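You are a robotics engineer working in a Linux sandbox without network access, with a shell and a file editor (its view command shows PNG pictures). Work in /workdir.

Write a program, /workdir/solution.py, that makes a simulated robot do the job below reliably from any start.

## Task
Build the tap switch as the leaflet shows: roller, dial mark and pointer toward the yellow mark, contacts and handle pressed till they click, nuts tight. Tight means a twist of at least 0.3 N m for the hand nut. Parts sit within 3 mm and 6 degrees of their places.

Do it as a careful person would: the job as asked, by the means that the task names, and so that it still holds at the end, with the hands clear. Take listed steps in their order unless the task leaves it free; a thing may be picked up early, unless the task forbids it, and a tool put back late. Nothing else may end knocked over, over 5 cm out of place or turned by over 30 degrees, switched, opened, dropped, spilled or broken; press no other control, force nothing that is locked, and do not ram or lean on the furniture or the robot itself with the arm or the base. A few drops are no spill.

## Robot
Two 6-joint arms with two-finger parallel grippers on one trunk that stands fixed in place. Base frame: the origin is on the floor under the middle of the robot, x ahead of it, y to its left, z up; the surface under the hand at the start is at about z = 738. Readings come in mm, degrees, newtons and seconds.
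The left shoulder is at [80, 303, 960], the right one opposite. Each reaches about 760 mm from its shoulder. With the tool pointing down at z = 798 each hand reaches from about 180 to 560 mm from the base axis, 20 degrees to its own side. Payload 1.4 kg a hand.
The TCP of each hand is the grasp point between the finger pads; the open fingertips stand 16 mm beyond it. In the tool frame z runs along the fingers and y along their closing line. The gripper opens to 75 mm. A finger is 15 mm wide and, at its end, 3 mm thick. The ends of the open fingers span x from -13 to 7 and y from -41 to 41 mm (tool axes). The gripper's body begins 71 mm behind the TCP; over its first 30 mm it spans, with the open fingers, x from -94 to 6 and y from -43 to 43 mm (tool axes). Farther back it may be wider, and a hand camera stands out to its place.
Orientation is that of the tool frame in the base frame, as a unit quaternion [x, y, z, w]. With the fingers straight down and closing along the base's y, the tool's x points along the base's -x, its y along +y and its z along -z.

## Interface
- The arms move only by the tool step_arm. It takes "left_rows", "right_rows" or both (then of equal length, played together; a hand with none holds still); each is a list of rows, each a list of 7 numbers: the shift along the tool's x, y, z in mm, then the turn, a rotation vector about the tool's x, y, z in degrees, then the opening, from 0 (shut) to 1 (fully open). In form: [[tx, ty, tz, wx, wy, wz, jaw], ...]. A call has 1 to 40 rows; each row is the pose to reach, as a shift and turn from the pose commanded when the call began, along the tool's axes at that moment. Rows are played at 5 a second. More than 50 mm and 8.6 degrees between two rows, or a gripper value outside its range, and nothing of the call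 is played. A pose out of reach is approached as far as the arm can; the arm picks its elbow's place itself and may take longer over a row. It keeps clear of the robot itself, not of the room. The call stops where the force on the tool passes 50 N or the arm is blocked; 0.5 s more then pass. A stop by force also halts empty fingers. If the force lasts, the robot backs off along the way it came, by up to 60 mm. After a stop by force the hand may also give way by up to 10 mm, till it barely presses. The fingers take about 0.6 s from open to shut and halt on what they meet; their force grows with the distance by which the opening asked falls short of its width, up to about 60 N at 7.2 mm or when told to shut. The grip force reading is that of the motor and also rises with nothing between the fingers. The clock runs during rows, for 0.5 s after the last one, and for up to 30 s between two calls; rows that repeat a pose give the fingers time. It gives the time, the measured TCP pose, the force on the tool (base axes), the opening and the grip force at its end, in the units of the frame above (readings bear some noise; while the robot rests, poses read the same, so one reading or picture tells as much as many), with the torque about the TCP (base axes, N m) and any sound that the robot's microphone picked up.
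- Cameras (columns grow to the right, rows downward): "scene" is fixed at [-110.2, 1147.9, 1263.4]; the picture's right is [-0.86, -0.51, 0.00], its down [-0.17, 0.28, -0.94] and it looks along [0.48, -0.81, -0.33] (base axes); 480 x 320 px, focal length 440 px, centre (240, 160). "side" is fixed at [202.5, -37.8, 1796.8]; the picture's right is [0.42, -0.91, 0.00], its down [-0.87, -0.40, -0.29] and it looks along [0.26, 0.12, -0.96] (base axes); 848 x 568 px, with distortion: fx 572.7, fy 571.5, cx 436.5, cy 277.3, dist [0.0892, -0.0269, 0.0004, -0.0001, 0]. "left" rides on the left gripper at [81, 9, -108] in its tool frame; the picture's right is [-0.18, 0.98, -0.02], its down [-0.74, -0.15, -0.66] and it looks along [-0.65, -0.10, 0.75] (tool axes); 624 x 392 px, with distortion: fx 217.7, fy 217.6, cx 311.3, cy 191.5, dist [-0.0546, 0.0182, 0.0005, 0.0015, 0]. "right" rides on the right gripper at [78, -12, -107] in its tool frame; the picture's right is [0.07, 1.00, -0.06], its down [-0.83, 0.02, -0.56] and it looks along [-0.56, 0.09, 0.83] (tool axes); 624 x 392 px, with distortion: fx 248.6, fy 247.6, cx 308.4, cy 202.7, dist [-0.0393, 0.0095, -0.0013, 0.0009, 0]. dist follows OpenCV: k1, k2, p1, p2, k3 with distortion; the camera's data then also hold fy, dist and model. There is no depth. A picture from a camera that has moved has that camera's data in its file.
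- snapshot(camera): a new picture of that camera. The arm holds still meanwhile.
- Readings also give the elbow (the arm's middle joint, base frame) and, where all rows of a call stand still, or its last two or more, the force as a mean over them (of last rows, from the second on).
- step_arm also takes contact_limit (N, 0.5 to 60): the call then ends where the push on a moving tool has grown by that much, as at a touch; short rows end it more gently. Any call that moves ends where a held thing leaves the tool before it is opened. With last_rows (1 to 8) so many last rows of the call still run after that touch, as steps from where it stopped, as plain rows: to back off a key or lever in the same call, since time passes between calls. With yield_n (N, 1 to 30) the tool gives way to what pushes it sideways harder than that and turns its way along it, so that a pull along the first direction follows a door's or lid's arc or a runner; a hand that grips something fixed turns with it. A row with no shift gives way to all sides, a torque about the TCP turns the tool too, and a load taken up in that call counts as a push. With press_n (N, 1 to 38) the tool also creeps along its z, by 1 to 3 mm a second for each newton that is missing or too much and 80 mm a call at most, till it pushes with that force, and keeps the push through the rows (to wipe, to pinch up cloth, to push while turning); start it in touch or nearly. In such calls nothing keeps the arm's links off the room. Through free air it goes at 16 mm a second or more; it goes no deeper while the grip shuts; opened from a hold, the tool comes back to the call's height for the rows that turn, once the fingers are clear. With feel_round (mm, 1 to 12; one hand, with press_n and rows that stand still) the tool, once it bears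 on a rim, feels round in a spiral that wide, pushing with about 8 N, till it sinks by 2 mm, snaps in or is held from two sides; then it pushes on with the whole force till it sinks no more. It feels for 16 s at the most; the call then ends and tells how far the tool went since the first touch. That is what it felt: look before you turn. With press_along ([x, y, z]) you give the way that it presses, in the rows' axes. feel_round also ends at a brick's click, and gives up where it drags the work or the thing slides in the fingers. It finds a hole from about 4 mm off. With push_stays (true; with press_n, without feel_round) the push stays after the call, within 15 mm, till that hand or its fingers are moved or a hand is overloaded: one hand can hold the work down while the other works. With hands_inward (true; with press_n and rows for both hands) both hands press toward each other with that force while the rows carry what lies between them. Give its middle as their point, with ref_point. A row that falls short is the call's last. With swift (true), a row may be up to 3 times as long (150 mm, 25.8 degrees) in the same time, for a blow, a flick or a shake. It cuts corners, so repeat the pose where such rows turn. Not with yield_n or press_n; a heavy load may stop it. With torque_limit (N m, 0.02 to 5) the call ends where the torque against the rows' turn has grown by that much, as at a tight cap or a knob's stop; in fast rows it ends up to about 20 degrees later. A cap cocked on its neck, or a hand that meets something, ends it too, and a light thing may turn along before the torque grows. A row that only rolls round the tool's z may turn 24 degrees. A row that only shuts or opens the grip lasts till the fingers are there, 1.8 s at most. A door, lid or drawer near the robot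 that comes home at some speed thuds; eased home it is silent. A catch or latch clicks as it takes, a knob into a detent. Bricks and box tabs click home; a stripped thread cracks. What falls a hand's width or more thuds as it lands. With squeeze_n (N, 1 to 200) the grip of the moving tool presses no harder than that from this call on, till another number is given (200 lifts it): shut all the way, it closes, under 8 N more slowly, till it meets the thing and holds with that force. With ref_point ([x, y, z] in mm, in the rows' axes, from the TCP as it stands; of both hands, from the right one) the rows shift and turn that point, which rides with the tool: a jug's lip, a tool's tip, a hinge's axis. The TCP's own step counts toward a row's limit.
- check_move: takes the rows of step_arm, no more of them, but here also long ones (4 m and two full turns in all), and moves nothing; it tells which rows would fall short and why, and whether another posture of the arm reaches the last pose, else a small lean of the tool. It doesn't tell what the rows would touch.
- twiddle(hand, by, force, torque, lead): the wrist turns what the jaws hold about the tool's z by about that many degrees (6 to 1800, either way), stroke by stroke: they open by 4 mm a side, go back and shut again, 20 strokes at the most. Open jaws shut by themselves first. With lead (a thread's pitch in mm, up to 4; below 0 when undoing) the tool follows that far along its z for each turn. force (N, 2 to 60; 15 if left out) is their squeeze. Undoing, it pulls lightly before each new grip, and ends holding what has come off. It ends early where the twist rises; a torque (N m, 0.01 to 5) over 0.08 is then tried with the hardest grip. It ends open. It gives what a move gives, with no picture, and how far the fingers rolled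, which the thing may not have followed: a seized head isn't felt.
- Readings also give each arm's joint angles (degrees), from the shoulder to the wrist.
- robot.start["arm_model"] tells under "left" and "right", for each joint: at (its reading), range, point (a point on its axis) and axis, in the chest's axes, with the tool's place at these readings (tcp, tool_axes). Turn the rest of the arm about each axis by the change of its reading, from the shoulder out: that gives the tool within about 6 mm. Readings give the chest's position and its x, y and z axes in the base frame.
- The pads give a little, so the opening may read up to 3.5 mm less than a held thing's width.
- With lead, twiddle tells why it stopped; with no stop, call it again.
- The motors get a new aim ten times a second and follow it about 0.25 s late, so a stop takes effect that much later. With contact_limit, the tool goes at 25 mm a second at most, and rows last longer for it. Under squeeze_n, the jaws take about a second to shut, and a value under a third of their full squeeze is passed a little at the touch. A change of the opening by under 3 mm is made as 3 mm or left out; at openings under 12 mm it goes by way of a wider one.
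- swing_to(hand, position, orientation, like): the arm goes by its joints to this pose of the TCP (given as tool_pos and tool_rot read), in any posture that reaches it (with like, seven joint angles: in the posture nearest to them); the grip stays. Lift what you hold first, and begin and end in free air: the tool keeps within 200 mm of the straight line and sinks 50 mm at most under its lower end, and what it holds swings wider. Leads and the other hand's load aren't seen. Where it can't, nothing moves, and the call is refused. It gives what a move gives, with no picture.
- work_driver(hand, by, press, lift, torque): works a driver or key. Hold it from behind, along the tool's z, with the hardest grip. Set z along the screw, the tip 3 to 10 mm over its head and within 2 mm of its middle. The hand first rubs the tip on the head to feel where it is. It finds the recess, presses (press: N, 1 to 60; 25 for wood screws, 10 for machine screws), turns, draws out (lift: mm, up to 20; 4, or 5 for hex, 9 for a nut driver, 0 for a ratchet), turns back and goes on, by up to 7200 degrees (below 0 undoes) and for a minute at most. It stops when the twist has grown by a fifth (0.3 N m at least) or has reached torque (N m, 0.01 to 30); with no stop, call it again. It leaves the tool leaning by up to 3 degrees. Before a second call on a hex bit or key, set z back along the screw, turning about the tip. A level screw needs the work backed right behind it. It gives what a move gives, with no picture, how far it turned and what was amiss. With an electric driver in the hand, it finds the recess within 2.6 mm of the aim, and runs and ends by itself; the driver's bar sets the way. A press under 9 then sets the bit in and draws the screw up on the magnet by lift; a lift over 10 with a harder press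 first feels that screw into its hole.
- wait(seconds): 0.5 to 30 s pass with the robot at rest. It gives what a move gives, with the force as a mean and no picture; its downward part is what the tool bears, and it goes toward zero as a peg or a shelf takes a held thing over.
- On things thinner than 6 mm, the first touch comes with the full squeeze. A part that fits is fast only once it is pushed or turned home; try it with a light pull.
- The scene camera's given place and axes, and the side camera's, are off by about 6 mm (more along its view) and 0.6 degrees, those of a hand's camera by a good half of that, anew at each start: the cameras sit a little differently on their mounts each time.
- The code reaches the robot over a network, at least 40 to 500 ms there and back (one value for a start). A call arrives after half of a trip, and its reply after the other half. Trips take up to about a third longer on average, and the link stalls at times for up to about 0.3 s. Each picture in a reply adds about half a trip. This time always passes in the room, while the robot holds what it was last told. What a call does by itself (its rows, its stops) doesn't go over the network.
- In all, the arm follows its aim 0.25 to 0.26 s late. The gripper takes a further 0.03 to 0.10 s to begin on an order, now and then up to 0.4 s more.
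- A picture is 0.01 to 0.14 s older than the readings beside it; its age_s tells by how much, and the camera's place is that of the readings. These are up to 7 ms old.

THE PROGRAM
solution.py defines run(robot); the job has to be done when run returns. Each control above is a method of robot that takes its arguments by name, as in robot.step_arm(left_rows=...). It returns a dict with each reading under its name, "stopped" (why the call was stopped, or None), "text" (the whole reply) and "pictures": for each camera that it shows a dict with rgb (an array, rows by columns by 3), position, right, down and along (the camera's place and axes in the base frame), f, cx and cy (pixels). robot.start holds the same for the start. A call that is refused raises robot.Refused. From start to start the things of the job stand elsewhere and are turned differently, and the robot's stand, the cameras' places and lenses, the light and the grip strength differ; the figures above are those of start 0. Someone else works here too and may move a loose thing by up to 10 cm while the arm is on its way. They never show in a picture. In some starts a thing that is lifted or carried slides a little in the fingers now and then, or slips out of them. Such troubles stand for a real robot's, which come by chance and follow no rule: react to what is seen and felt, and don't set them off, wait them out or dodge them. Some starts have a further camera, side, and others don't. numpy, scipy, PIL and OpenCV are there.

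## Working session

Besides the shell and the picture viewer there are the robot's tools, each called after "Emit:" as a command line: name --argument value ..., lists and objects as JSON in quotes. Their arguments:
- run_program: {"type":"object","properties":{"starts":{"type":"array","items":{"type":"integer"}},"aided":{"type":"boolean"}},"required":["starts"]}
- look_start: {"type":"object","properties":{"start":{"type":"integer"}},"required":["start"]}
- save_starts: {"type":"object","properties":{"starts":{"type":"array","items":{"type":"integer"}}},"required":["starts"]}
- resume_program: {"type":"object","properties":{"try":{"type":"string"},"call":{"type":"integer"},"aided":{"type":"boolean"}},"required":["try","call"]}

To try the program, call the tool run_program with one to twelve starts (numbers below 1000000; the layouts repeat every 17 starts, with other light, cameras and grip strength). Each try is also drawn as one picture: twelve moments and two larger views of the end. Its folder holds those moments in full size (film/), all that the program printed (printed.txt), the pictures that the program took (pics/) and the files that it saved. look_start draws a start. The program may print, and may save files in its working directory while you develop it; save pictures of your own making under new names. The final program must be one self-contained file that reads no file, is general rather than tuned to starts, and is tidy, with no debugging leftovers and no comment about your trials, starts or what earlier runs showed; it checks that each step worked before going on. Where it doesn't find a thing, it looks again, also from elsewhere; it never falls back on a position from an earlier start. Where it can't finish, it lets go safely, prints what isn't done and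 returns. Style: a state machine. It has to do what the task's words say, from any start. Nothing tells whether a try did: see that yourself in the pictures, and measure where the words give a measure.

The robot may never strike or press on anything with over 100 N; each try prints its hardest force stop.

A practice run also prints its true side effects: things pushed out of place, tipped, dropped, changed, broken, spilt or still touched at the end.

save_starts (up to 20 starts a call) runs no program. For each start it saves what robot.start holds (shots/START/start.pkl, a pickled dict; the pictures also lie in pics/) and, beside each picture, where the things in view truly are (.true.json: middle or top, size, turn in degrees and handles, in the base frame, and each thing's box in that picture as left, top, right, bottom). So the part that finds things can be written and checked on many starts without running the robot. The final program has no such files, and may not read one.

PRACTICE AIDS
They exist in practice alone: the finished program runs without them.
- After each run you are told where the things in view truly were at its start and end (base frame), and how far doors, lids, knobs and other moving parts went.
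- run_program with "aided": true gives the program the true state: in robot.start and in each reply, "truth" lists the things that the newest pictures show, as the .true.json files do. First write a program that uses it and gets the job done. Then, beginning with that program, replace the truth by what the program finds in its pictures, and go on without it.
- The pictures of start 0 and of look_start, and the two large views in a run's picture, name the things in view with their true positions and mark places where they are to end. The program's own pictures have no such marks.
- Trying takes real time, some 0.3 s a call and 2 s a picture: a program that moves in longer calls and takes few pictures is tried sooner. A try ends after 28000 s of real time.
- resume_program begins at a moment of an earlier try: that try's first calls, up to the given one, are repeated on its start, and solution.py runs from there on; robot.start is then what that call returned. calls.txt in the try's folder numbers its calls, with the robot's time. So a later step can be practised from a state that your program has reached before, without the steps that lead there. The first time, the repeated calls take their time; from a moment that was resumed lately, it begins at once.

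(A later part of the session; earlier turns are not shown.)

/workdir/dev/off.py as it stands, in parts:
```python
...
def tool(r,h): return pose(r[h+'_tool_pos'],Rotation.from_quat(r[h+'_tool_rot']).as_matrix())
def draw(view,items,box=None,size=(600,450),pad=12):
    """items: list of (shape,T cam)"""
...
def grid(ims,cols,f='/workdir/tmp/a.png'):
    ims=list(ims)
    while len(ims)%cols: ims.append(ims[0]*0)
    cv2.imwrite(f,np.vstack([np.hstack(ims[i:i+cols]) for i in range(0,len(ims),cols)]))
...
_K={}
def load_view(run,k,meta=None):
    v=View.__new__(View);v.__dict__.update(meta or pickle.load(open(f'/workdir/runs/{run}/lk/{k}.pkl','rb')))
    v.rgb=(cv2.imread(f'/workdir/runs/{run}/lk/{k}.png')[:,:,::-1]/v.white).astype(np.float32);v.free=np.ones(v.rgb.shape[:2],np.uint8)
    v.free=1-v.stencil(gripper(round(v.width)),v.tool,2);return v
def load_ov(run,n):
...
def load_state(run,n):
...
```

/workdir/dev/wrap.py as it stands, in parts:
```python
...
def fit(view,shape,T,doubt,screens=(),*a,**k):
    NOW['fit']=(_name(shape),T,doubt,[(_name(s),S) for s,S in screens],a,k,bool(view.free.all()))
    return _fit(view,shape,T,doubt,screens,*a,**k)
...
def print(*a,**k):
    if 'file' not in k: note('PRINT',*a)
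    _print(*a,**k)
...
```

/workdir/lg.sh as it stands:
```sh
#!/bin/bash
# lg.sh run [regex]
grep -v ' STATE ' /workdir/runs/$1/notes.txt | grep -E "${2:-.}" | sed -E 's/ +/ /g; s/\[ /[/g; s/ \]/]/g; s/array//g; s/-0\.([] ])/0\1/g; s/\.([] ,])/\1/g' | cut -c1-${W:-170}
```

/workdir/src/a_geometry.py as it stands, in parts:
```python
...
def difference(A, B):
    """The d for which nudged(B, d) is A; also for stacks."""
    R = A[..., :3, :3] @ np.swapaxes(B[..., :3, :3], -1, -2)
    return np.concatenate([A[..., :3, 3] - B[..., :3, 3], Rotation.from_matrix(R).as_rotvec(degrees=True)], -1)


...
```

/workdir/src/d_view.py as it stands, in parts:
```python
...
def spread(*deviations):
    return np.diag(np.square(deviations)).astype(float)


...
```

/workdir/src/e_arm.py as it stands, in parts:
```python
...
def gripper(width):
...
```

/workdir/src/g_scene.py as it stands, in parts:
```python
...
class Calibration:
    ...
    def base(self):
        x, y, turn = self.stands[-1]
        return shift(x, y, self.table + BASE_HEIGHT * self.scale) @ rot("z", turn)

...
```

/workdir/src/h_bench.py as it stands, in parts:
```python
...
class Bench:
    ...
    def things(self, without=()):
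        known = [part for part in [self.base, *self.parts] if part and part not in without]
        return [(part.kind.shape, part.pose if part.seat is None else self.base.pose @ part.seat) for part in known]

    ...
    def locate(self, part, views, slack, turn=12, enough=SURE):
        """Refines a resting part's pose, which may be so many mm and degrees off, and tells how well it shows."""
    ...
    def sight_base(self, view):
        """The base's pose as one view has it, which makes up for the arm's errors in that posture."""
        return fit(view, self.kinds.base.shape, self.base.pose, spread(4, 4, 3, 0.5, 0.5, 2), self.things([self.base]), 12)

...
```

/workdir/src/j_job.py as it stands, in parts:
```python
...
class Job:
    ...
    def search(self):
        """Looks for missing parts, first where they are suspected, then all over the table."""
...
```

```bash
cd /workdir; W=200 ./lg.sh 023_start35 | grep -v -E 'down|gripped|in hand| set ' | head -32; echo; W=200 ./lg.sh 023_start35 | tail -5
```

```text
34 50s base [528 -8] 81.3 [544.7 -1.8 761.1] [55.3 9.9] [True True]
51 101s calibrated 20 18 96.7 745.4 [540.9 -13 -90.6] [-4.2 2.5 -0.7 -0.1 -1.1 -0.3 -0.1 1.7 -0.6 -0.8 0.7 -3.1 1.5 0 -0.7 0 -0.2 0] [4.2 -2.5 -1.2 0 -1.3 -0.1 0 1.6 0.2 0.8 0.1 2.3 1.1 -0.2 -0.8 0 -0
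51 101s dial plate [(1.19, ([651, -269, 759]), 1.0)]
51 101s rotor [(1.01, ([526, 173, 745]), 1.0)]
51 101s handle [(1.04, ([380, -20, 745]), 1.0), (0.5, ([549, -242, 745]), 1.0)]
51 101s spacer [(1.09, ([384, 35, 745]), 1.0), (0.95, ([606, 270, 745]), 1.0), (0.46, ([766, -98, 745]), 1.0), (0.45, ([755, 236, 745]), 1.0)]
51 101s hand nut [(1.13, ([554, -249, 745]), 1.0), (1.1, ([422, -99, 745]), 1.0)]
51 101s contact [(1.19, ([496, 239, 752]), -0.0), (1.18, ([561, 125, 752]), 0.0), (1.17, ([442, 163, 752]), 0.0), (1.16, ([562, 126, 752]), 0.0), (1.13, ([607, 109, 752]), -0.0), (1.13, ([704, 91, 752
51 101s contact [(1.06, ([329, 225, 752]), -0.0)]
54 123s right spacer Move 1.2 81.1 100.0 [381.2 35 745.4] [-3.1 -0.2 0 -0.1 0.1 0.2] [ov1]
63 139s right hand nut Move 1.2 83.7 100.0 [420.8 -101 745.4] [-1.4 -1.8 0 0 0 3.8] [ov3]
73 156s right handle Move 1.4 70.3 100.0 [378.8 -19.3 745.4] [-1.7 0.8 0 0 0 0] [ov5]
82 174s base 33.1 [-1.8 1.4 0 -0.1 0 0.3]
99 221s base [541.9 -8.1] 81.1 [541.1 -13.7 772.4] [73.4 10.4] [True True]
99 221s calibrated 8 8 96.8 746.1 [540.7 -12.5 -90.6] [-4.3 2.8 -0.6 0 -1.1 -0.3 -0.1 1.7 -0.7 -0.7 0.7 -3.2 1.5 -0.1 -1 0 -0.2 0] [4.3 -2.8 -1.5 -0.1 -1.3 0 0 1.5 0.1 1 0.2 2.3 1.2 0 -0.2 0 -0.2 0]
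102 237s base 32.8 [-0.7 -0.4 0 0 0 0.3]
119 281s base [536 -7.6] 79.9 [541.8 -11.6 772.5] [83.6 12.1] [True True]
119 281s calibrated 8 8 96.8 746.3 [540.6 -12.3 -90.6] [-4.4 3.1 -1.1 0 -1 -0.3 -0.1 1.6 -0.8 -0.5 0.7 -3.2 1.4 0 -1.1 0 -0.2 0] [4.4 -3.1 -1 -0.1 -1.3 0 0 1.5 0.1 1 0.2 2.3 1 -0.1 0 -0.1 -0.1 0]
119 281s refresh contact 83.4 100.0 [17 -12.8 0 -0.1 0.1 -178.9]
122 296s base 33.9 [-0.6 -0.1 0 0 0 0.2]
140 348s base [542.4 -7.3] 81.8 [541.3 -12.6 773.1] [88 11.5] [True True]
140 348s calibrated 8 8 96.9 746.7 [540.4 -12.2 -90.5] [-4.7 3 -0.4 0 -1 -0.3 -0.1 1.6 -0.8 -0.6 0.7 -3.2 1.2 0 -1.2 0 -0.1 0] [4.7 -3 -1.7 -0.1 -1.3 0 0 1.3 0.1 1.1 0.2 2.3 0.8 0 -0.4 -0.1 -0.1 0]
140 348s refresh contact 86.6 100.0 [-20.2 10.1 0 -0.1 0.1 179.3]
140 348s refresh contact 85.7 100.0 [-16.6 14.5 0 0.1 -0.1 178.9]
143 365s base 30.8 [-0.3 -0.3 0 -0.1 0 0.3]
160 414s base [542.6 -7.1] 80.8 [540.8 -12.1 772.8] [88.1 11.5] [True True]
160 414s calibrated 8 8 96.9 746.7 [540.5 -12.3 -90.6] [-4.7 3 -0.6 0.1 -1 -0.3 -0.1 1.6 -0.8 -0.6 0.7 -3.2 1.1 0.1 -1.2 0 -0.1 0] [4.7 -3 -1.6 -0.1 -1.3 0 0 1.3 0.2 1 0.2 2.3 0.8 0 -0.3 -0.1 -0.1 0]
163 430s base 32.7 [-0.8 -0.6 0 0 0 0.2]
180 467s base [536.3 -13.3] 80.5 [540.6 -12.4 773] [53.7 10.6] [True True]
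180 467s calibrated 8 8 96.9 746.7 [540 -12.4 -90.5] [-4.7 2.9 -0.9 0 -1 -0.3 -0.1 1.6 -0.8 -0.6 0.7 -3.2 0.9 0.1 -1.4 0.1 -0.1 0] [4.7 -2.9 -1.2 -0.1 -1.3 0 0 1.3 0.3 0.9 0.2 2.3 0.6 -0.1 -0.5 -0.1 -
180 467s refresh contact 88.0 100.0 [16.1 -14.2 -0.1 -0.3 0.2 -180]
180 467s refresh contact 80.1 100.0 [-23.1 -0.9 0 0 0 -176.9]

1443 4491s refresh contact 84.4 100.0 [19.7 -11.8 -0.5 3.5 -2.1 179.3]
1446 4509s base 34.8 [0.1 0.4 0 0 0 0.2]
1463 4553s base [543.3 -24.8] 75.7 [540.2 -11.1 772.9] [57.9 10.1] [True True]
1463 4553s calibrated 8 8 97.1 747.6 [539.8 -13 -90.6] [-4.7 2.7 -0.5 0.2 -0.7 -0.3 -0.1 0.9 -0.5 -0.6 0.8 -3.1 0.8 0 -1 0.1 0 0] [4.7 -2.7 -1.9 -0.3 -1 -0.1 0 0.7 0.3 1.2 0.2 2.3 0.6 0 -0.7 -0.1 0 0]
1463 4553s cpu 334.4 MB 205
```

```bash
cd /workdir && cat dev/off.py | head -60; cat ov.py
```

```text
import pickle,glob,sys,time,os,json
for f in sorted(glob.glob('/workdir/src/*.py')): exec(compile(open(f).read(),f,'exec'))
def note(*a): pass
np.set_printoptions(precision=2,suppress=True,linewidth=200)
def shots(run):
    S,log=pickle.load(open(f'/workdir/runs/{run}/log.pkl','rb'));last=S;out=[]
    for n,k,r in log:
        if 'time_s' in r: last=r
        if n=='snapshot': out.append((k['camera'],r['pictures'][k['camera']],last))
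    return S,out
def tool(r,h): return pose(r[h+'_tool_pos'],Rotation.from_quat(r[h+'_tool_rot']).as_matrix())
def draw(view,items,box=None,size=(600,450),pad=12):
    """items: list of (shape,T cam)"""
    ol=[Outline(view,s,T,spacing=1.5) for s,T in items]
    px=np.vstack([o.pixels for o in ol])
    if box is None:
        lo=px.min(0)-pad if len(px) else np.zeros(2);hi=px.max(0)+pad if len(px) else view.size
    else: lo,hi=np.array(box[:2]),np.array(box[2:])
    c=(lo+hi)/2;k=min(np.array(size)/(hi-lo))
    M=np.array([[-k,0,size[0]/2+k*c[0]],[0,-k,size[1]/2+k*c[1]]])
    im=cv2.warpAffine(np.clip(view.rgb*(190 if view.rgb.max()<20 else 1),0,255).astype(np.uint8)[:,:,::-1].copy(),M,size,flags=cv2.INTER_CUBIC)
    for p in px@M[:,:2].T+M[:,2]: cv2.circle(im,tuple(np.round(p*8).astype(int).tolist()),6,(0,255,0),-1,cv2.LINE_AA,3)
    return im
def grid(ims,cols,f='/workdir/tmp/a.png'):
    ims=list(ims)
    while len(ims)%cols: ims.append(ims[0]*0)
    cv2.imwrite(f,np.vstack([np.hstack(ims[i:i+cols]) for i in range(0,len(ims),cols)]))
def label(im,t): cv2.putText(im,t,(3,14),0,.5,(0,0,255),1,cv2.LINE_AA);return im
NOM={'tap switch base':[190,135,92],'dial plate':[180,86,8],'rotor':[26,42.5,67],'pointer handle':[22,60,24],'spacer':[22,22,44]}
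def true_scale(tr):
    a=[(t['size'][i],NOM[t['name']][i]) for t in tr if t['name'] in NOM for i in range(3)];a=np.array(a);return a[:,0]@a[:,1]/(a[:,1]@a[:,1])
def refine_geometry(make,G,names,obs,iters=4,spread=[3,3,3,1,1,1],reach=2.0,sig=3.0):
    """obs: list of [view,T(cam),scale]; joint fit of geometry and per-view pose"""
    from scipy.spatial import cKDTree
    for it in range(iters):
        n=len(names);H=np.eye(n+5)/sig**2;g=np.zeros(n+5);cache={};sc=[]
        for o in obs:
            view,T,s=o
            if s not in cache: cache[s]=[make(G,s)]+[make({**G,k:G[k]+.1},s) for k in names]
            sh=cache[s]
            f=fit(sh[0],[(view,lambda d:T@nudged(np.eye(4),d),())],spread,reaches=(2.5,1.5));T=o[1]=T@nudged(np.eye(4),f.values);sc.append(f.score)
            ol=Outline(view,sh[0],T)
            if len(ol.points)<10: continue
            off,cl=ol.edges(reach);w=cl/(1+(off/(.55*reach))**2)**2
            cols=[];eye=inverse(T)[:3,3]
            for s2 in sh:
                P,Tn,to=s2.contours(eye,.3)
                d,i=cKDTree(np.c_[P,Tn*1.5,to*9]).query(np.c_[ol.points,ol.tangents*1.5,ol.tones*9])
                cols.append(np.where(d<.3,((view.project(apply(T,P[i]))-ol.pixels)*ol.normals).sum(1),np.nan))
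            Ag=np.nan_to_num((np.array(cols[1:])-cols[0]).T/.1);Ag=np.c_[Ag,np.eye(5)[ol.tones]]
            Ap=np.array([((view.project(apply(T@nudged(np.eye(4),d*.01),ol.points))-ol.pixels)*ol.normals).sum(1)/.01 for d in np.eye(6)]).T
            Hp=np.linalg.inv(Ap.T@(Ap*w[:,None])+np.diag(1/np.array(spread)**2.));B=Ag.T@(Ap*w[:,None])
            H+=Ag.T@(Ag*w[:,None])-B@Hp@B.T;g+=Ag.T@(w*off)-B@Hp@(Ap.T@(w*off))
        d=np.linalg.solve(H,g)
        for k,x in zip(names,d): G[k]+=x
        print(it,'score %.3f'%np.mean(sc),'swell',d[n:],'step',abs(d[:n]).max().round(2),flush=True)
    print({k:round(float(v),2) for k,v in G.items()})
def joints(r,h):
    q=np.array(r[h+'_joint angles']);s=1 if h=='left' else -1
    return np.array([-s*q[0],q[1],q[3],q[4],s*(q[5]-90),-s*q[6]])
#!/usr/bin/env python3
"""ov.py run n1 n2 .. (or regex) : zoomed overlays -> tmp/a.png"""
exec(open('/workdir/dev/off.py').read());import re
run=sys.argv[1];a=sys.argv[2:];pad=int(os.environ.get('PAD',25))
if not a[0].isdigit(): a=[re.search(r'\[ov(\d+)',l)[1] for l in open(f'/workdir/runs/{run}/notes.txt') if re.search(a[0],l) and '[ov' in l]
n=len(a);cols=1 if n==1 else 2 if n<=4 else 3 if n<=6 else 4 if n<=12 else 6;w=min(1200//cols,700)
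grid([label(draw(d['v'],d['items'][-1:] if not os.environ.get('ALL') else d['items'],size=(w,w*3//4),pad=pad),k+' '+' '.join(d['text'].split()[2:6])) for k in a for d in [load_ov(run,k)]],cols)
```

```bash
cd /workdir && sed -n '/^def load_state/,$p' dev/off.py; grep -n "def load_view" -A8 dev/off.py | head -12
```

```text
def load_state(run,n):
    st=pickle.load(open(f'/workdir/runs/{run}/st/{n}.pkl','rb'))
    S=pickle.load(open(sorted(glob.glob('/workdir/shots/*/start.pkl'))[0],'rb'));job=Job(Stub({**st['last'],'pictures':S['pictures']}))
    B=job.bench;C=B.calibration;A=dict(zip(HANDS,job.arms))
    for a,e,y,j in zip(job.arms,st['errors'],st['eyes'],st['jaws']): a.errors,a.eye,a.jaw=e,y,j
    C.scale,C.table,C.stands,sg=st['cal'];C.sightings=[(A[s[0]],*s[1:]) for s in sg];B.kinds.rescale(C.scale);K={k.name:k for k in B.kinds.order}
    B.base=Part(B.kinds.base,st['base']);B.parts=[Part(K[n],T,s) for n,T,s in st['parts']];B.fixtures=[(STAND,T) for T in st['fix']];job.arm=A[st['arm']]
    return job
104:def load_view(run,k,meta=None):
105-    v=View.__new__(View);v.__dict__.update(meta or pickle.load(open(f'/workdir/runs/{run}/lk/{k}.pkl','rb')))
106-    v.rgb=(cv2.imread(f'/workdir/runs/{run}/lk/{k}.png')[:,:,::-1]/v.white).astype(np.float32);v.free=np.ones(v.rgb.shape[:2],np.uint8)
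107-    v.free=1-v.stencil(gripper(round(v.width)),v.tool,2);return v
108-def load_ov(run,n):
109-    d=pickle.load(open(f'/workdir/runs/{run}/ov/{n}.pkl','rb'));v=load_view(run,d['k'],d['view'])
110-    if d['scale'] not in _K:
111-        if 0 not in _K: _K[0]=Catalogue()
112-        _K[d['scale']]={k.name:k.model.scaled(d['scale']) for k in [_K[0].base,*_K[0].order]}
```

```bash
cd /workdir && ls runs/023_start35/st | sort -n | head -5 | xargs; cat > tmp/t1.py <<'EOF'
exec(open('dev/off.py').read())
def note(*a,**k): pass
R='023_start35';job=load_state(R,99);B=job.bench
v=load_view(R,102)
f=B.locate(B.base,[v],8,3);g=B.sight_base(v)
print(f.score,g.score,difference(g.pose,B.base.pose),v.joints,v.tool[:3,3],v.hand)
h=fit(v,B.kinds.base.shape,B.base.pose,spread(10,10,10,2,2,2),B.things([B.base]),20,(6,4,2.5,1.5));print(h.score,difference(h.pose,B.base.pose))
grid([draw(v,[(B.kinds.base.shape,x.pose)],pad=25) for x in (f,h)],2)
EOF
python3 tmp/t1.py
```

```text
51.pkl 61.pkl 71.pkl 80.pkl 99.pkl
0.3283499648015814 0.7707937955856323 [-0.42 -0.12 -0.25 -0.15  0.03  0.35] [ 33.3  47.8  65.1  23.9  18.4 -20.8] [537.23  53.16 887.46] right
0.7823492884635925 [-0.22 -0.06  0.24 -0.52  0.2   0.47]
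```

View /workdir/tmp/a.png

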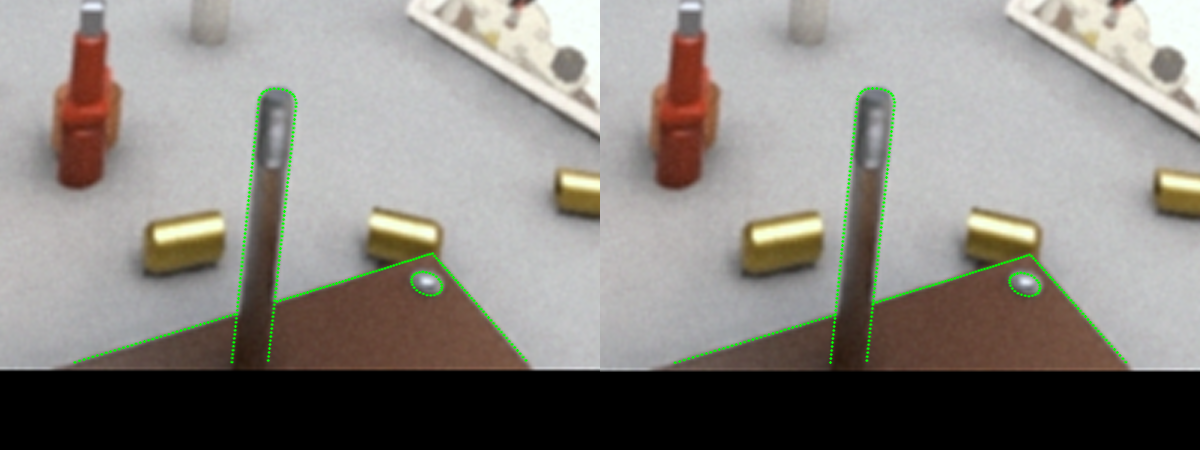

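```bash
cd /workdir && W=150 ./lg.sh 023_start36 | grep -v -E ' lower | down ' | awk '/dial plate (Move|Nudge)/{p=1}p' | head -36; echo; grep -B2 -A3 "left the tool" runs/023_start36/texts.txt | cut -c1-130 | head -8
```

```text
393 859s right dial plate Move 0.5 51.8 68.8 [588.8 -300.2 747.6] [13.2 5 0 0 0 -0.3] [ov63]
395 863s right dial plate Nudge 4.2 58.5 42.6 [580 -305.1 747.6] [-8.8 -4.9 0 0 0 -0.1] [ov64]
401 876s dial plate [(1.0, ([576, -297, 750]), 1.0), (0.39, ([758, -58, 750]), 1.0), (0.35, ([741, -175, 750]), 1.0)]
403 881s right dial plate Move 0.9 82.3 82.3 [589.5 -296.7 750.3] [13.5 -0.2 0 0.1 -0.1 -0.6] [ov65]
405 884s right dial plate Move 1.6 83.3 62.3 [586.8 -295.7 750.3] [-2.7 1.1 0 0.1 -0.3 0.5] [ov66]
408 890s gripped 37.4 36.6 [5.3 -3.1 0.7 -0.6 -1.3 0.3]
410 894s in hand 33.5 39.9 69.5 [-1.5 3 1.1 -1.3 -1.4 1.2] 37.4 [ov67]
411 896s set [0.6 -1.8 3.3 -0.4 0.4 0.2] [470 -150 736.3] [0.7 -1.9 3.7 -0.4 0.4 0.2]
415 902s right dial plate Move 0.2 48.0 91.9 [468.7 -158 736.3] [-2 -6.2 0 0 0 -2] [ov68]
419 909s gripped 0.0 36.6 [-1.9 0.4 7.4 0 0.1 -0.3]
419 909s PRINT PICK_UP: the fingers missed the dial plate
425 918s dial plate [(1.05, ([470, -158, 750]), 1.0), (0.41, ([702, -138, 750]), 1.0)]
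427 922s right dial plate Move 0.2 46.0 68.3 [479.8 -163.2 750.3] [9.7 -5.4 0 -0.1 0 -1.2] [ov69]
429 926s gripped 35.7 36.6 [1.3 -1.2 -2.4 -0.4 -0.1 0.2]
430 929s PRINT INSERT: the right arm was stopped: stopped in row 5 (right hand): the held thing left the tool; the commanded pose is now the measured 
437 939s refresh hand nut 74.8 93.8 [8.1 4.3 0 0 0 0.7]
437 939s dial plate [(1.08, ([462, -153, 750]), 1.0), (0.44, ([730, -145, 750]), 1.0)]
439 944s right dial plate Move 0.2 42.0 92.7 [460.1 -161.4 750.3] [-1.8 -8.9 0 0 0 -0.3] [ov70]
443 951s dial plate [(1.0, ([462, -156, 750]), 1.0), (0.34, ([725, -146, 750]), 1.0), (0.19, ([250, 59, 750]), 1.0)]
445 955s right dial plate Move 0.2 50.9 91.9 [460.4 -159.4 750.3] [-1.6 -3.7 0 0 0 0.1] [ov71]
447 960s gripped 0.0 36.6 [-1.7 1 -1 0.2 0.5 0]
447 960s PRINT PICK_UP: the fingers missed the dial plate
453 969s refresh hand nut 51.9 100.0 [-6.2 8.2 0 0 0 0.1]
453 969s dial plate [(1.09, ([464, -155, 750]), 1.0)]
455 973s right dial plate Move 1.1 46.7 61.8 [473.4 -159.5 750.3] [9.3 -4.8 0 -0.2 0.1 -1.4] [ov72]
457 978s gripped 36.0 36.6 [-0.3 0.3 -1.6 -0.2 0.2 0.2]
458 980s PRINT INSERT: the right arm was stopped: stopped in row 4 (right hand): the held thing left the tool; the commanded pose is now the measured 
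465 992s dial plate [(0.98, ([448, -158, 750]), 1.0), (0.39, ([715, -27, 750]), 1.0), (0.21, ([276, 59, 750]), 1.0)]
467 997s right dial plate Move 1.0 47.4 81.2 [446 -163.6 750.3] [-2.2 -5.3 0 0 0 0.5] [ov73]
469 1002s gripped 0.0 36.6 [-0.4 0.8 -0.6 -0.1 0 0]
469 1002s PRINT PICK_UP: the fingers missed the dial plate
475 1011s dial plate [(1.05, ([448, -158, 750]), 1.0), (0.37, ([735, -183, 750]), 1.0)]
477 1016s right dial plate Move 1.6 43.0 67.2 [450.6 -163.8 750.3] [2.8 -6 0 -0.2 0 -0.7] [ov74]
481 1023s dial plate [(0.99, ([448, -158, 750]), 1.0), (0.38, ([735, -166, 750]), 1.0)]
483 1028s right dial plate Move 1.5 45.7 66.9 [451.8 -161.4 750.3] [3.6 -3.9 0 -0.2 0.1 -1] [ov75]
485 1033s gripped 0.0 36.6 [-0.5 0.7 -2.3 -0.2 -0.1 -0.1]

330 748.1 step_arm {'left_rows': 7} [402.8, 212.4, 788.5] 26.2 [-3.6, 1.0, 0.9]   {}
331 749.9 step_arm {'left_rows': 2, 'squeeze_n': 35} [402.5, 211.4, 787.4] 11.6 [2.0, -0.5, 1.0]   {}
332 752.4 step_arm {'left_rows': 25} [381.0, 150.5, 814.4] 0.0 [-1.1, 1.0, 0.4] stopped in row 9 (left hand): the held thing left 
333 753.6 step_arm {'left_rows': 2} [381.2, 150.6, 814.4] 0.0 [-0.1, -0.8, -0.7]   {}
334 755.0 step_arm {'left_rows': 2} [381.3, 150.8, 814.4] 13.9 [-0.8, 0.5, 0.0]   {}
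335 756.5 step_arm {'left_rows': 4} [381.6, 151.8, 859.1] 13.9 [0.7, 0.3, -0.7]   {}
--
428 924.1 step_arm {'right_rows': 7} [511.3, -93.5, 763.8] 51.0 [-1.3, -0.1, 0.5]   {}
```

```bash
cd /workdir && ./ov.py 023_start36 63 64 65 66 67 68
```

```text
(no output)
```

View /workdir/tmp/a.png

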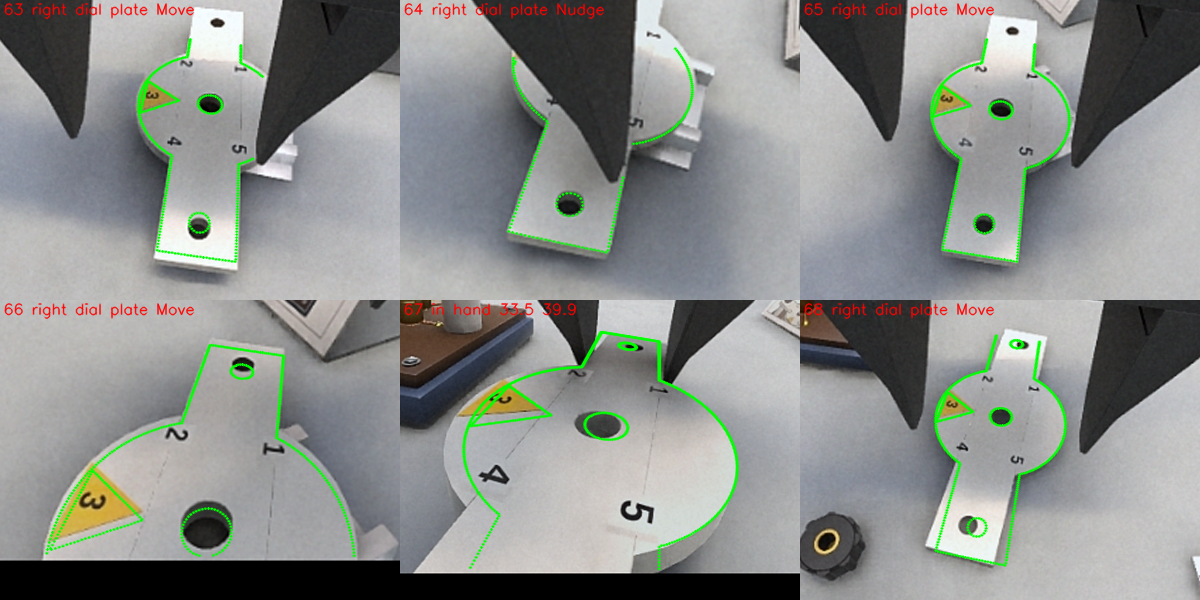

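```bash
cd /workdir && sed -n 108,120p dev/off.py; cat > tmp/t2.py <<'EOF'
exec(open('dev/off.py').read());import re
def note(*a,**k): pass
for R in ['023_start36','023_start5','023_start6','023_start7','023_start13','017_start9','017_start12']:
  for l in open(f'runs/{R}/notes.txt'):
    m=re.search(r'\[ov(\d+)',l)
    if not m or 'seated' in l or (R=='023_start36' and int(m[1])>68): continue
    d=pickle.load(open(f'runs/{R}/ov/{m[1]}.pkl','rb'))
    if d['items'][-1][0]!='dial plate': continue
    d=load_ov(R,m[1]);v=d['v'];K=_K[d['scale']];n,T,doubt,scr,a,k,free=d['fit'];sh=K[n]
    scr=[(K[s] if s!='gripper' else gripper(round(v.width)),S) for s,S in scr]
    if free:
        v.free[:]=1;ax=np.kron(np.eye(2),v.tool[:3,:3]);db=ax@spread(4,5,3,2,4,4)@ax.T
    else: db=spread(8,8,3,.7,.7,12)
    out=[]
    for re_ in (4,2.5,1.5),(10,6,4,2.5,1.5),(16,10,6,4,2.5,1.5):
        f=fit(v,sh,T,db,scr,a[0],re_);out.append('%2d %s'%(f.score*100,difference(f.pose,T)[[0,1,2,5]].round().astype(int)))
    print(R[-7:],m[1],' '.join(l.split()[2:6] if free else l.split()[5:8]),'|',*out)
EOF
python3 tmp/t2.py
```

```text
def load_ov(run,n):
    d=pickle.load(open(f'/workdir/runs/{run}/ov/{n}.pkl','rb'));v=load_view(run,d['k'],d['view'])
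    if d['scale'] not in _K:
        if 0 not in _K: _K[0]=Catalogue()
        _K[d['scale']]={k.name:k.model.scaled(d['scale']) for k in [_K[0].base,*_K[0].order]}
    S={**_K[d['scale']],'gripper':gripper(round(v.width))};d['v']=v;d['S']=S
    d['names']=[n for n,T in d['items']]
    d['items']=[(S[n],T) for n,T in d['items']];d['things']=[(S[n],T) for n,T in d['things']]
    n,T,doubt,scr,a,k,fr=d['fit'];d['args']=(v,S[n],T,doubt,[(S[m],M) for m,M in scr],*a)
    if fr: v.free[:]=1
    return d
def load_state(run,n):
    st=pickle.load(open(f'/workdir/runs/{run}/st/{n}.pkl','rb'))
start36 63 Move 0.5 51.8 | 92 [13 -1  8  0] 92 [13 -1  8  0] 92 [13 -1  8  0]
start36 64 Nudge 4.2 58.5 | 90 [-9 -7  6  0] 90 [-9 -7  6  0] 90 [-9 -7  6  0]
start36 65 Move 0.9 82.3 | 92 [12 -2  5 -1] 92 [12 -2  5 -1] 92 [12 -2  5 -1]
start36 66 Move 1.6 83.3 | 93 [-3  1  4  0] 93 [-3  1  4  0] 93 [-3  1  4  0]
start36 67 in hand 33.5 39.9 | 40 [-5  0  2  2] 92 [-6 -2  4 -5] 92 [-6 -2  4 -5]
start36 68 Move 0.2 48.0 | 51 [-2 -6  1 -2] 96 [-2 -6  1 -6] 96 [-2 -6  1 -6]
_start5 60 Nudge 5.8 77.0 | 91 [ 0 -3  1  0] 91 [ 0 -3  1  0] 91 [ 0 -3  1  0]
_start5 61 Move 2.0 90.4 | 93 [-1  3  0  0] 93 [-1  3  0  0] 93 [-1  3  0  0]
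_start5 62 in hand 85.4 84.5 | 84 [ 2  0 -1 -1] 84 [ 2  0 -1 -1] 84 [ 2  0 -1 -1]
_start5 63 Move 0.2 92.0 | 96 [0 0 0 0] 96 [0 0 0 0] 96 [0 0 0 0]
_start5 64 in hand 96.6 96.6 | 96 [-1  0  0  0] 96 [-1  0  0  0] 96 [-1  0  0  0]
_start6 63 Nudge 5.7 40.7 | 76 [-1  0  5 -2] 76 [-1  0  5 -2] 76 [-1  0  5 -2]
_start6 64 Nudge 5.8 70.4 | 94 [-1  2  1  0] 94 [-1  2  1  0] 94 [-1  2  1  0]
_start6 65 Move 2.1 90.3 | 94 [0 2 0 0] 94 [0 2 0 0] 94 [0 2 0 0]
_start6 66 in hand 82.7 82.6 | 82 [ 1 -1  2 -1] 82 [ 1 -1  2 -1] 83 [ 1 -1  2 -1]
_start6 67 Move 0.2 90.4 | 95 [-3  2 -1  1] 95 [-3  2 -1  1] 95 [-3  2 -1  1]
_start6 68 in hand 96.9 95.8 | 95 [ 0  0 -1  0] 95 [ 0  0 -1  0] 95 [ 0  0 -1  0]
_start7 75 Move 1.6 86.6 | 95 [0 0 5 0] 95 [0 0 5 0] 95 [0 0 5 0]
_start7 76 in hand 89.0 89.4 | 66 [ 3 -1  4 -2] 89 [ 1 -3  5 -2] 89 [ 1 -3  5 -2]
_start7 77 Move 0.2 91.1 | 95 [-3 -3  1 -1] 95 [-3 -3  1 -1] 95 [-3 -3  1 -1]
_start7 78 in hand 95.0 95.0 | 95 [-1 -1  0 -1] 95 [-1 -1  0 -1] 95 [-1 -1  0 -1]
start13 61 Move 2.2 77.3 | 88 [3 1 3 0] 88 [3 1 3 0] 88 [3 1 3 0]
start13 62 in hand 99.2 95.1 | 95 [ 0 -1  1  0] 95 [ 0 -1  1  0] 95 [ 0 -1  1  0]
start13 63 Move 0.2 91.8 | 96 [1 0 0 0] 96 [1 0 0 0] 96 [1 0 0 0]
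start13 64 in hand 93.2 93.2 | 93 [0 0 0 0] 93 [0 0 0 0] 93 [0 0 0 0]
_start9 64 Move 0.8 86.5 | 94 [4 2 2 0] 94 [4 2 2 0] 94 [4 2 2 0]
_start9 65 in hand 92.4 92.4 | 92 [-1  1  2 -1] 92 [-1  1  2 -1] 92 [-1  1  2 -1]
start12 61 Nudge 5.3 84.7 | 97 [-1  0  2  0] 97 [-1  0  2  0] 97 [-1  0  2  0]
start12 62 Move 1.8 82.2 | 86 [1 0 1 0] 86 [1 0 1 0] 86 [1 0 1 0]
start12 63 in hand 84.6 85.4 | 85 [ 0 -1  1 -1] 85 [ 0 -1  1 -1] 85 [ 0 -1  1 -1]
start12 64 Move 0.2 89.8 | 95 [-3  1  1  0] 95 [-3  1  1  0] 95 [-3  1  1  0]
start12 65 in hand 94.3 94.3 | 95 [0 0 0 0] 95 [0 0 0 0] 95 [0 0 0 0]
```

```bash
cd /workdir && W=150 ./lg.sh 023_start13 | awk '/seated dial/{p=1}p' | head -18;  W=130 ./lg.sh 023_start7 | grep -v lower | grep -B22 -A12 "doesn't go on" | awk '!/tried [2-9] |tried 1[0-4]/'
```

```text
514 1235s seated dial plate 92.2 62.3 [-0.5 -0.8 1.7 0 0 0] [ov66]
517 1247s left hand nut Move 0.1 86.5 100.0 [441.3 237.1 741.5] [4.6 -0.7 0 0 0 1.2] [ov67]
518 1250s down [0.9 0.2 1.2 0.1 0 0.1]
519 1252s gripped 25.4 25.9 [-0.3 0.3 -0.1 0.1 0.2 -0.1]
521 1256s in hand 68.2 81.7 68.1 [-3.4 -0.3 1.9 -0.1 -5 0.1] 25.4 [ov68]
521 1256s base 79.4 33.5 [-0.9 0.1 -0.7 0.2 -0.1 0] [ov69]
524 1261s lower 4.0 [0.3 -0.5 9.4 -0.2 0 0]
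524 1261s tried 0 [0.3 -0.5 9.4 -0.2 0 0]
528 1266s lower 2.1 [0.3 -0.1 9.3 0 -0.1 0]
528 1266s tried 1 [0.2 -0.7 9.2 0 -0.1 0]
532 1272s lower 1.4 [-0.2 -0.7 9.1 -0.4 -0.1 -0.1]
532 1272s tried 2 [0.6 -0.1 9.1 -0.4 -0.1 -0.1]
535 1276s lower 1.3 [0.7 -1 9.2 -0.3 -0.3 0.1]
535 1276s tried 3 [-0.5 -0.9 9.2 -0.3 -0.3 0.1]
538 1280s lower 0.6 [0.3 -0.2 9 0 -0.1 -0.1]
538 1280s tried 4 [1.2 -1.1 9 0 -0.1 -0.1]
541 1284s lower 1.6 [-0.5 -0.2 9 0 -0.1 -0.2]
541 1284s tried 5 [-0.5 1.3 9 0 -0.1 -0.2]
126 273s set [-0.4 -0.1 -2.6 0.2 0.1 -0.1] [340 140 735.9] [0.4 1.5 -3.3 6.3 -3.4 -0.1]
130 278s left contact Move 0.1 88.6 100.0 [343.3 144.1 735.9] [3.7 4.2 0 0 0 6.2] [ov6]
131 281s down [0.2 -0.5 0.2 0 -0.2 -0.1]
132 282s gripped 12.8 13.9 [-0.9 -0.2 -2.1 0.1 0.3 -0.2]
134 286s in hand 41.0 44.5 37.1 [-0.4 -0.1 -0.5 0 0.3 0] 12.8 [ov7]
134 286s base 89.1 70.6 [0.1 -0.3 -0.8 0.4 0.1 0.1] [ov8]
136 288s tried 0 [-1.2 -1.3 13.5 -0.3 -0.1 -0.2]
138 291s tried 1 [0.2 -1.5 13.3 -0.1 -0.1 -0.2]
181 340s tried 15 [3.7 0.3 13 -0.1 -0.3 0]
181 340s PRINT INSERT: the contact doesn't go on
185 344s in hand 95.0 95.1 37.1 [-0.3 0 0.1 0 -0.4 0] 12.8 [ov9]
186 346s set [-0.2 0.1 -0.1 0.2 -0.2 0.2] [343.3 144.1 735.9] [-0.2 0.2 -0.1 0.2 -0.2 0.2]
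190 351s left contact Move 0.1 88.3 100.0 [343.4 144.7 759.4] [0.3 0.4 23.5 -120.4 -133.8 0] [ov10]
193 360s right contact Move 2.6 89.7 100.0 [430.1 -122.1 739.5] [0 1.3 0 0 0 0.4] [ov11]
194 363s down [0.1 0.3 1.3 0.2 -0.2 -0.1]
195 364s gripped 0.0 13.9 [-0.4 0.7 1.7 0.1 0.1 0]
195 364s PRINT PICK_UP: the fingers missed the contact
201 372s refresh contact 83.3 100.0 [20.4 -0.7 0 -0.3 0 -178.7]
201 372s contact [(1.1, ([355, -141, 743]), 0.0)]
203 377s right contact Move 1.5 77.9 100.0 [613.1 -51.7 739.5] [-20.1 0.2 0 0.3 0 178.6] [ov12]
205 382s right contact Move 2.6 90.0 100.0 [354.5 -141.5 742.6] [-0.4 -0.6 0 0 0 -0.2] [ov13]
206 384s down [-0.2 0.7 1.1 0.2 0 0.1]
```

```bash
cd /workdir && W=150 ./lg.sh 023_start13 | awk '/tried 6/{p=1}p' | grep -v lower | head -12; ALL=1 PAD=40 ./ov.py 023_start13 67 68 69 70
```

```text
499 1215s tried 6 [-1.9 -0.7 20.5 -0.1 0 -0.3]
502 1219s tried 7 [1.4 0.8 20.7 0 0.1 -0.3]
505 1224s tried 8 [-1.7 0.8 20.7 -0.1 0 0.3]
511 1232s tried 9 [0.1 -1.6 1.5 0.1 -0.3 -0.1]
514 1235s seated dial plate 92.2 62.3 [-0.5 -0.8 1.7 0 0 0] [ov66]
517 1247s left hand nut Move 0.1 86.5 100.0 [441.3 237.1 741.5] [4.6 -0.7 0 0 0 1.2] [ov67]
518 1250s down [0.9 0.2 1.2 0.1 0 0.1]
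519 1252s gripped 25.4 25.9 [-0.3 0.3 -0.1 0.1 0.2 -0.1]
521 1256s in hand 68.2 81.7 68.1 [-3.4 -0.3 1.9 -0.1 -5 0.1] 25.4 [ov68]
521 1256s base 79.4 33.5 [-0.9 0.1 -0.7 0.2 -0.1 0] [ov69]
524 1261s tried 0 [0.3 -0.5 9.4 -0.2 0 0]
528 1266s tried 1 [0.2 -0.7 9.2 0 -0.1 0]
```

View /workdir/tmp/a.png

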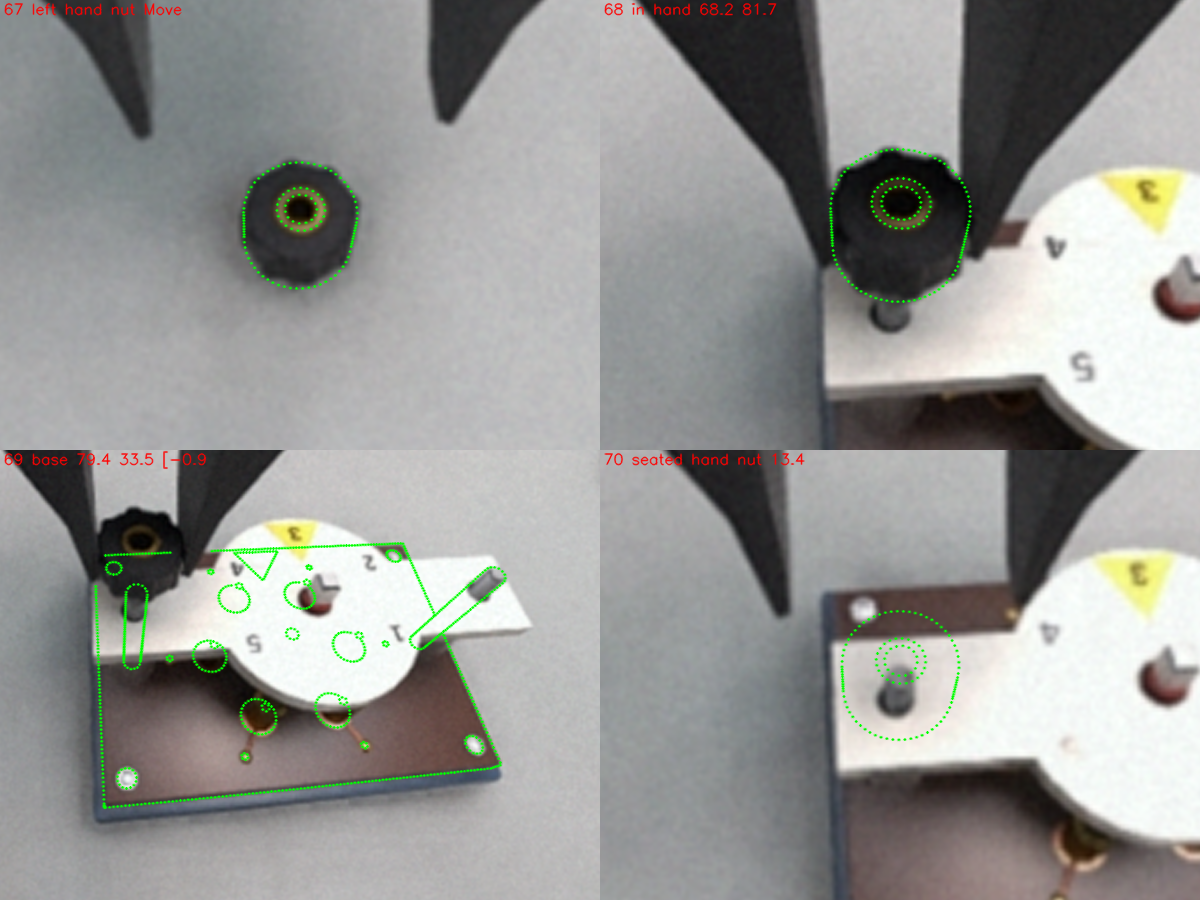

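```bash
cd /workdir && W=150 ./lg.sh 023_start13 | awk '$1>541 && $1<575' | grep -v lower | head -12;  W=150 ./lg.sh 023_start13 | awk '$1>478 && $1<490'| grep -v lower; for r in 023_start{13,5,6,7,36}; do echo $r; ./lg.sh $r 'tried|Move' | awk '/Move/{if(l)printf "%s | ", l; l="";k=$4;next}{l=k" "$4" "$5" "$6" "$7}END{print l}'; done
```

```text
544 1288s seated hand nut 13.4 100.0 [0 0 -0.6 0 0 0.1] [ov70]
546 1292s seated hand nut 7.7 100.0 [0 0 -2.1 0 0 0] [ov71]
548 1299s seated hand nut 13.4 100.0 [0 0.1 -2.3 0 0 0] [ov72]
548 1299s PRINT The hand nut is not in its place.
552 1306s hand nut []
552 1306s hand nut []
554 1310s hand nut [(0.32, ([803, 14, 756]), 0.0), (0.3, ([798, -34, 743]), 1.0), (0.26, ([735, 74, 756]), 0.0)]
554 1310s hand nut [(0.32, ([803, 14, 756]), 0.0), (0.3, ([798, -34, 743]), 1.0), (0.26, ([735, 74, 756]), 0.0)]
481 1190s tried 1 [0.2 -0.8 20.7 0 -0.3 0]
485 1196s tried 2 [0.4 0 20.7 0 -0.2 -0.1]
489 1201s tried 3 [-0.9 -0.1 20.8 0.1 -0.1 -0.7]
023_start13
contact 0 [0.5 -0.9 1.3 | contact 0 [-0.4 -0.1 0.6 | contact 0 [0.5 0.1 0.7 | contact 0 [0.2 0.1 0.9 | contact 0 [0.3 -0.5 1.6 | contact 0 [0.9 1.1 1 | rotor 0 [-0.1 -0.2 -1.5 | spacer 1 [1 -1.2 -0.9 | spacer 1 [-0.1 0.1 -1 | dial 9 [0.1 -1.6 1.5 | hand 5 [-0.5 1.3 9
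023_start5
contact 0 [-0.2 -0.2 0.1 | contact 0 [0 -0.5 1.6 | contact 0 [-0.4 0.1 1.7 | contact 0 [-0.1 -1 -0.2 | contact 0 [-0.1 -0.5 0.8 | contact 0 [-0.5 -0.5 0 | rotor 0 [0.1 -0.4 -1 | spacer 0 [0 -0.3 -0.9 | spacer 0 [0.5 -0.1 -0.2 | dial 0 [-0.6 0.1 1.1 | hand 0 [0.3 -0.9 6 | hand 0 [0.8 0 6.7 | handle 0 [0.2 0.1 -1.4
023_start6
contact 0 [-0.4 0 1.1 | contact 0 [-0.4 0 1.1 | contact 0 [0 0 1.6 | contact 0 [-0.9 0.3 2.1 | contact 0 [0 0.4 0.7 | contact 0 [0.3 -0.4 2.7 | rotor 0 [-0.7 0.3 0.6 | spacer 0 [-0.4 0.7 -0.5 | spacer 0 [0.1 -0.6 0.5 | dial 0 [-0.4 0.4 1.9 | hand 0 [0.6 0.3 7.6 | hand 1 [1.3 -0.8 7.8 | handle 0 [0.2 0.3 -0.7
023_start7
contact 15 [3.7 0.3 13 | contact 0 [0 -0.2 1.1 | contact 0 [-0.1 -0.4 0.9 | contact 0 [-0.1 0.1 1.5 | contact 0 [-0.8 -0.1 1.8 | contact 0 [0 -0.1 0.8 | contact 0 [0.6 0.5 1.9 | rotor 0 [1 0.6 -2.9 | spacer 0 [-0.5 -0.3 -0.2 | spacer 0 [0.5 1 1.3 | dial 1 [-0.4 -1.4 0.6 | hand 0 [1 -0.3 5 | hand 5 [1.2 1.3 3.9 | handle 0 [0.1 1.4 -1.1
023_start36
contact 0 [1.8 1.1 -1.8 | contact 0 [-0.1 0.2 0.1 | contact 0 [0.4 -0.3 0 | contact 0 [0.1 0.4 0.5 | contact 0 [0.6 0.2 0.2 | contact 0 [-0.1 0.2 -0.6 | rotor 0 [-0.3 -0.4 -0.6 | spacer 0 [0.7 0.1 -1 | spacer 0 [0.1 0.2 -1.5 | 
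```

```bash
cd /workdir; grep -h feel_round runs/01[3-8]*/texts.txt | cut -c1-330 | head -8; ls runs/023_start13/st | sort -n | xargs | cut -c1-200
```

```text
122 329.4 step_arm {'left_rows': 3, 'press_n': 36, 'feel_round': 5, 'press_along': array([0., 0., 1.])} [319.0, 28.5, 783.6] 12.5 [0.5, 1.8, 8.8]  the left tool went since the first touch: [-0.7, 0.5, 0.0] {'the left tool went since the first touch': [-0.7, 0.5, 0.0]}
136 373.0 step_arm {'right_rows': 3, 'press_n': 36, 'feel_round': 5, 'press_along': array([0. , 0.1, 1. ])} [319.7, 15.8, 788.4] 12.8 [-1.3, -0.7, 0.3] stopped in row 3 (right hand): it sank and bears again, or is held from two sides; the commanded pose is now the measured one the right tool went since the first touch: [-0.1, 0.
162 449.1 step_arm {'left_rows': 3, 'press_n': 36, 'feel_round': 5, 'press_along': array([-0., -0.,  1.])} [349.6, 49.5, 786.2] 12.5 [-1.3, -2.5, 11.5]  the left tool went since the first touch: [-0.6, 0.5, -0.3] {'the left tool went since the first touch': [-0.6, 0.5, -0.3]}
236 593.2 step_arm {'right_rows': 3, 'press_n': 8, 'feel_round': 5, 'press_along': array([0., 0., 1.])} [341.6, -25.6, 798.9] 12.7 [0.2, 1.1, 11.0]  the right tool went since the first touch: [2.9, 0.9, 0.2] {'the right tool went since the first touch': [2.9, 0.9, 0.2]}
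240 611.3 step_arm {'right_rows': 3, 'press_n': 8, 'feel_round': 5, 'press_along': array([-0.,  0.,  1.])} [351.1, -33.5, 791.7] 12.7 [0.1, 0.6, 0.1] stopped in row 3 (right hand): it sank and bears again, or is held from two sides; the commanded pose is now the measured one the right tool went since the first touch: [5.6, -5.1,
307 800.1 step_arm {'left_rows': 3, 'press_n': 8, 'feel_round': 5, 'press_along': array([-0.,  0.,  1.])} [334.5, -10.6, 839.5] 11.1 [-1.5, 0.2, 7.6]  the left tool went since the first touch: [0.6, -1.2, 0.8] {'the left tool went since the first touch': [0.6, -1.2, 0.8]}
311 821.9 step_arm {'left_rows': 3, 'press_n': 8, 'feel_round': 5, 'press_along': array([-0.,  0.,  1.])} [335.6, -15.7, 838.6] 11.1 [-2.4, 1.1, 9.1]  the left tool went since the first touch: [1.4, 0.9, 0.4] {'the left tool went since the first touch': [1.4, 0.9, 0.4]}
315 843.4 step_arm {'left_rows': 3, 'press_n': 8, 'feel_round': 5, 'press_along': array([-0.1,  0. ,  1. ])} [336.4, -16.2, 838.8] 11.1 [-2.9, 2.0, 8.5]  the left tool went since the first touch: [1.8, 0.7, 0.4] {'the left tool went since the first touch': [1.8, 0.7, 0.4]}
51.pkl 60.pkl 70.pkl 98.pkl 125.pkl 152.pkl 178.pkl 189.pkl 191.pkl 201.pkl 216.pkl 225.pkl 240.pkl 249.pkl 259.pkl 275.pkl 286.pkl 296.pkl 316.pkl 325.pkl 327.pkl 336.pkl 348.pkl 364.pkl 376.pkl 385.
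```

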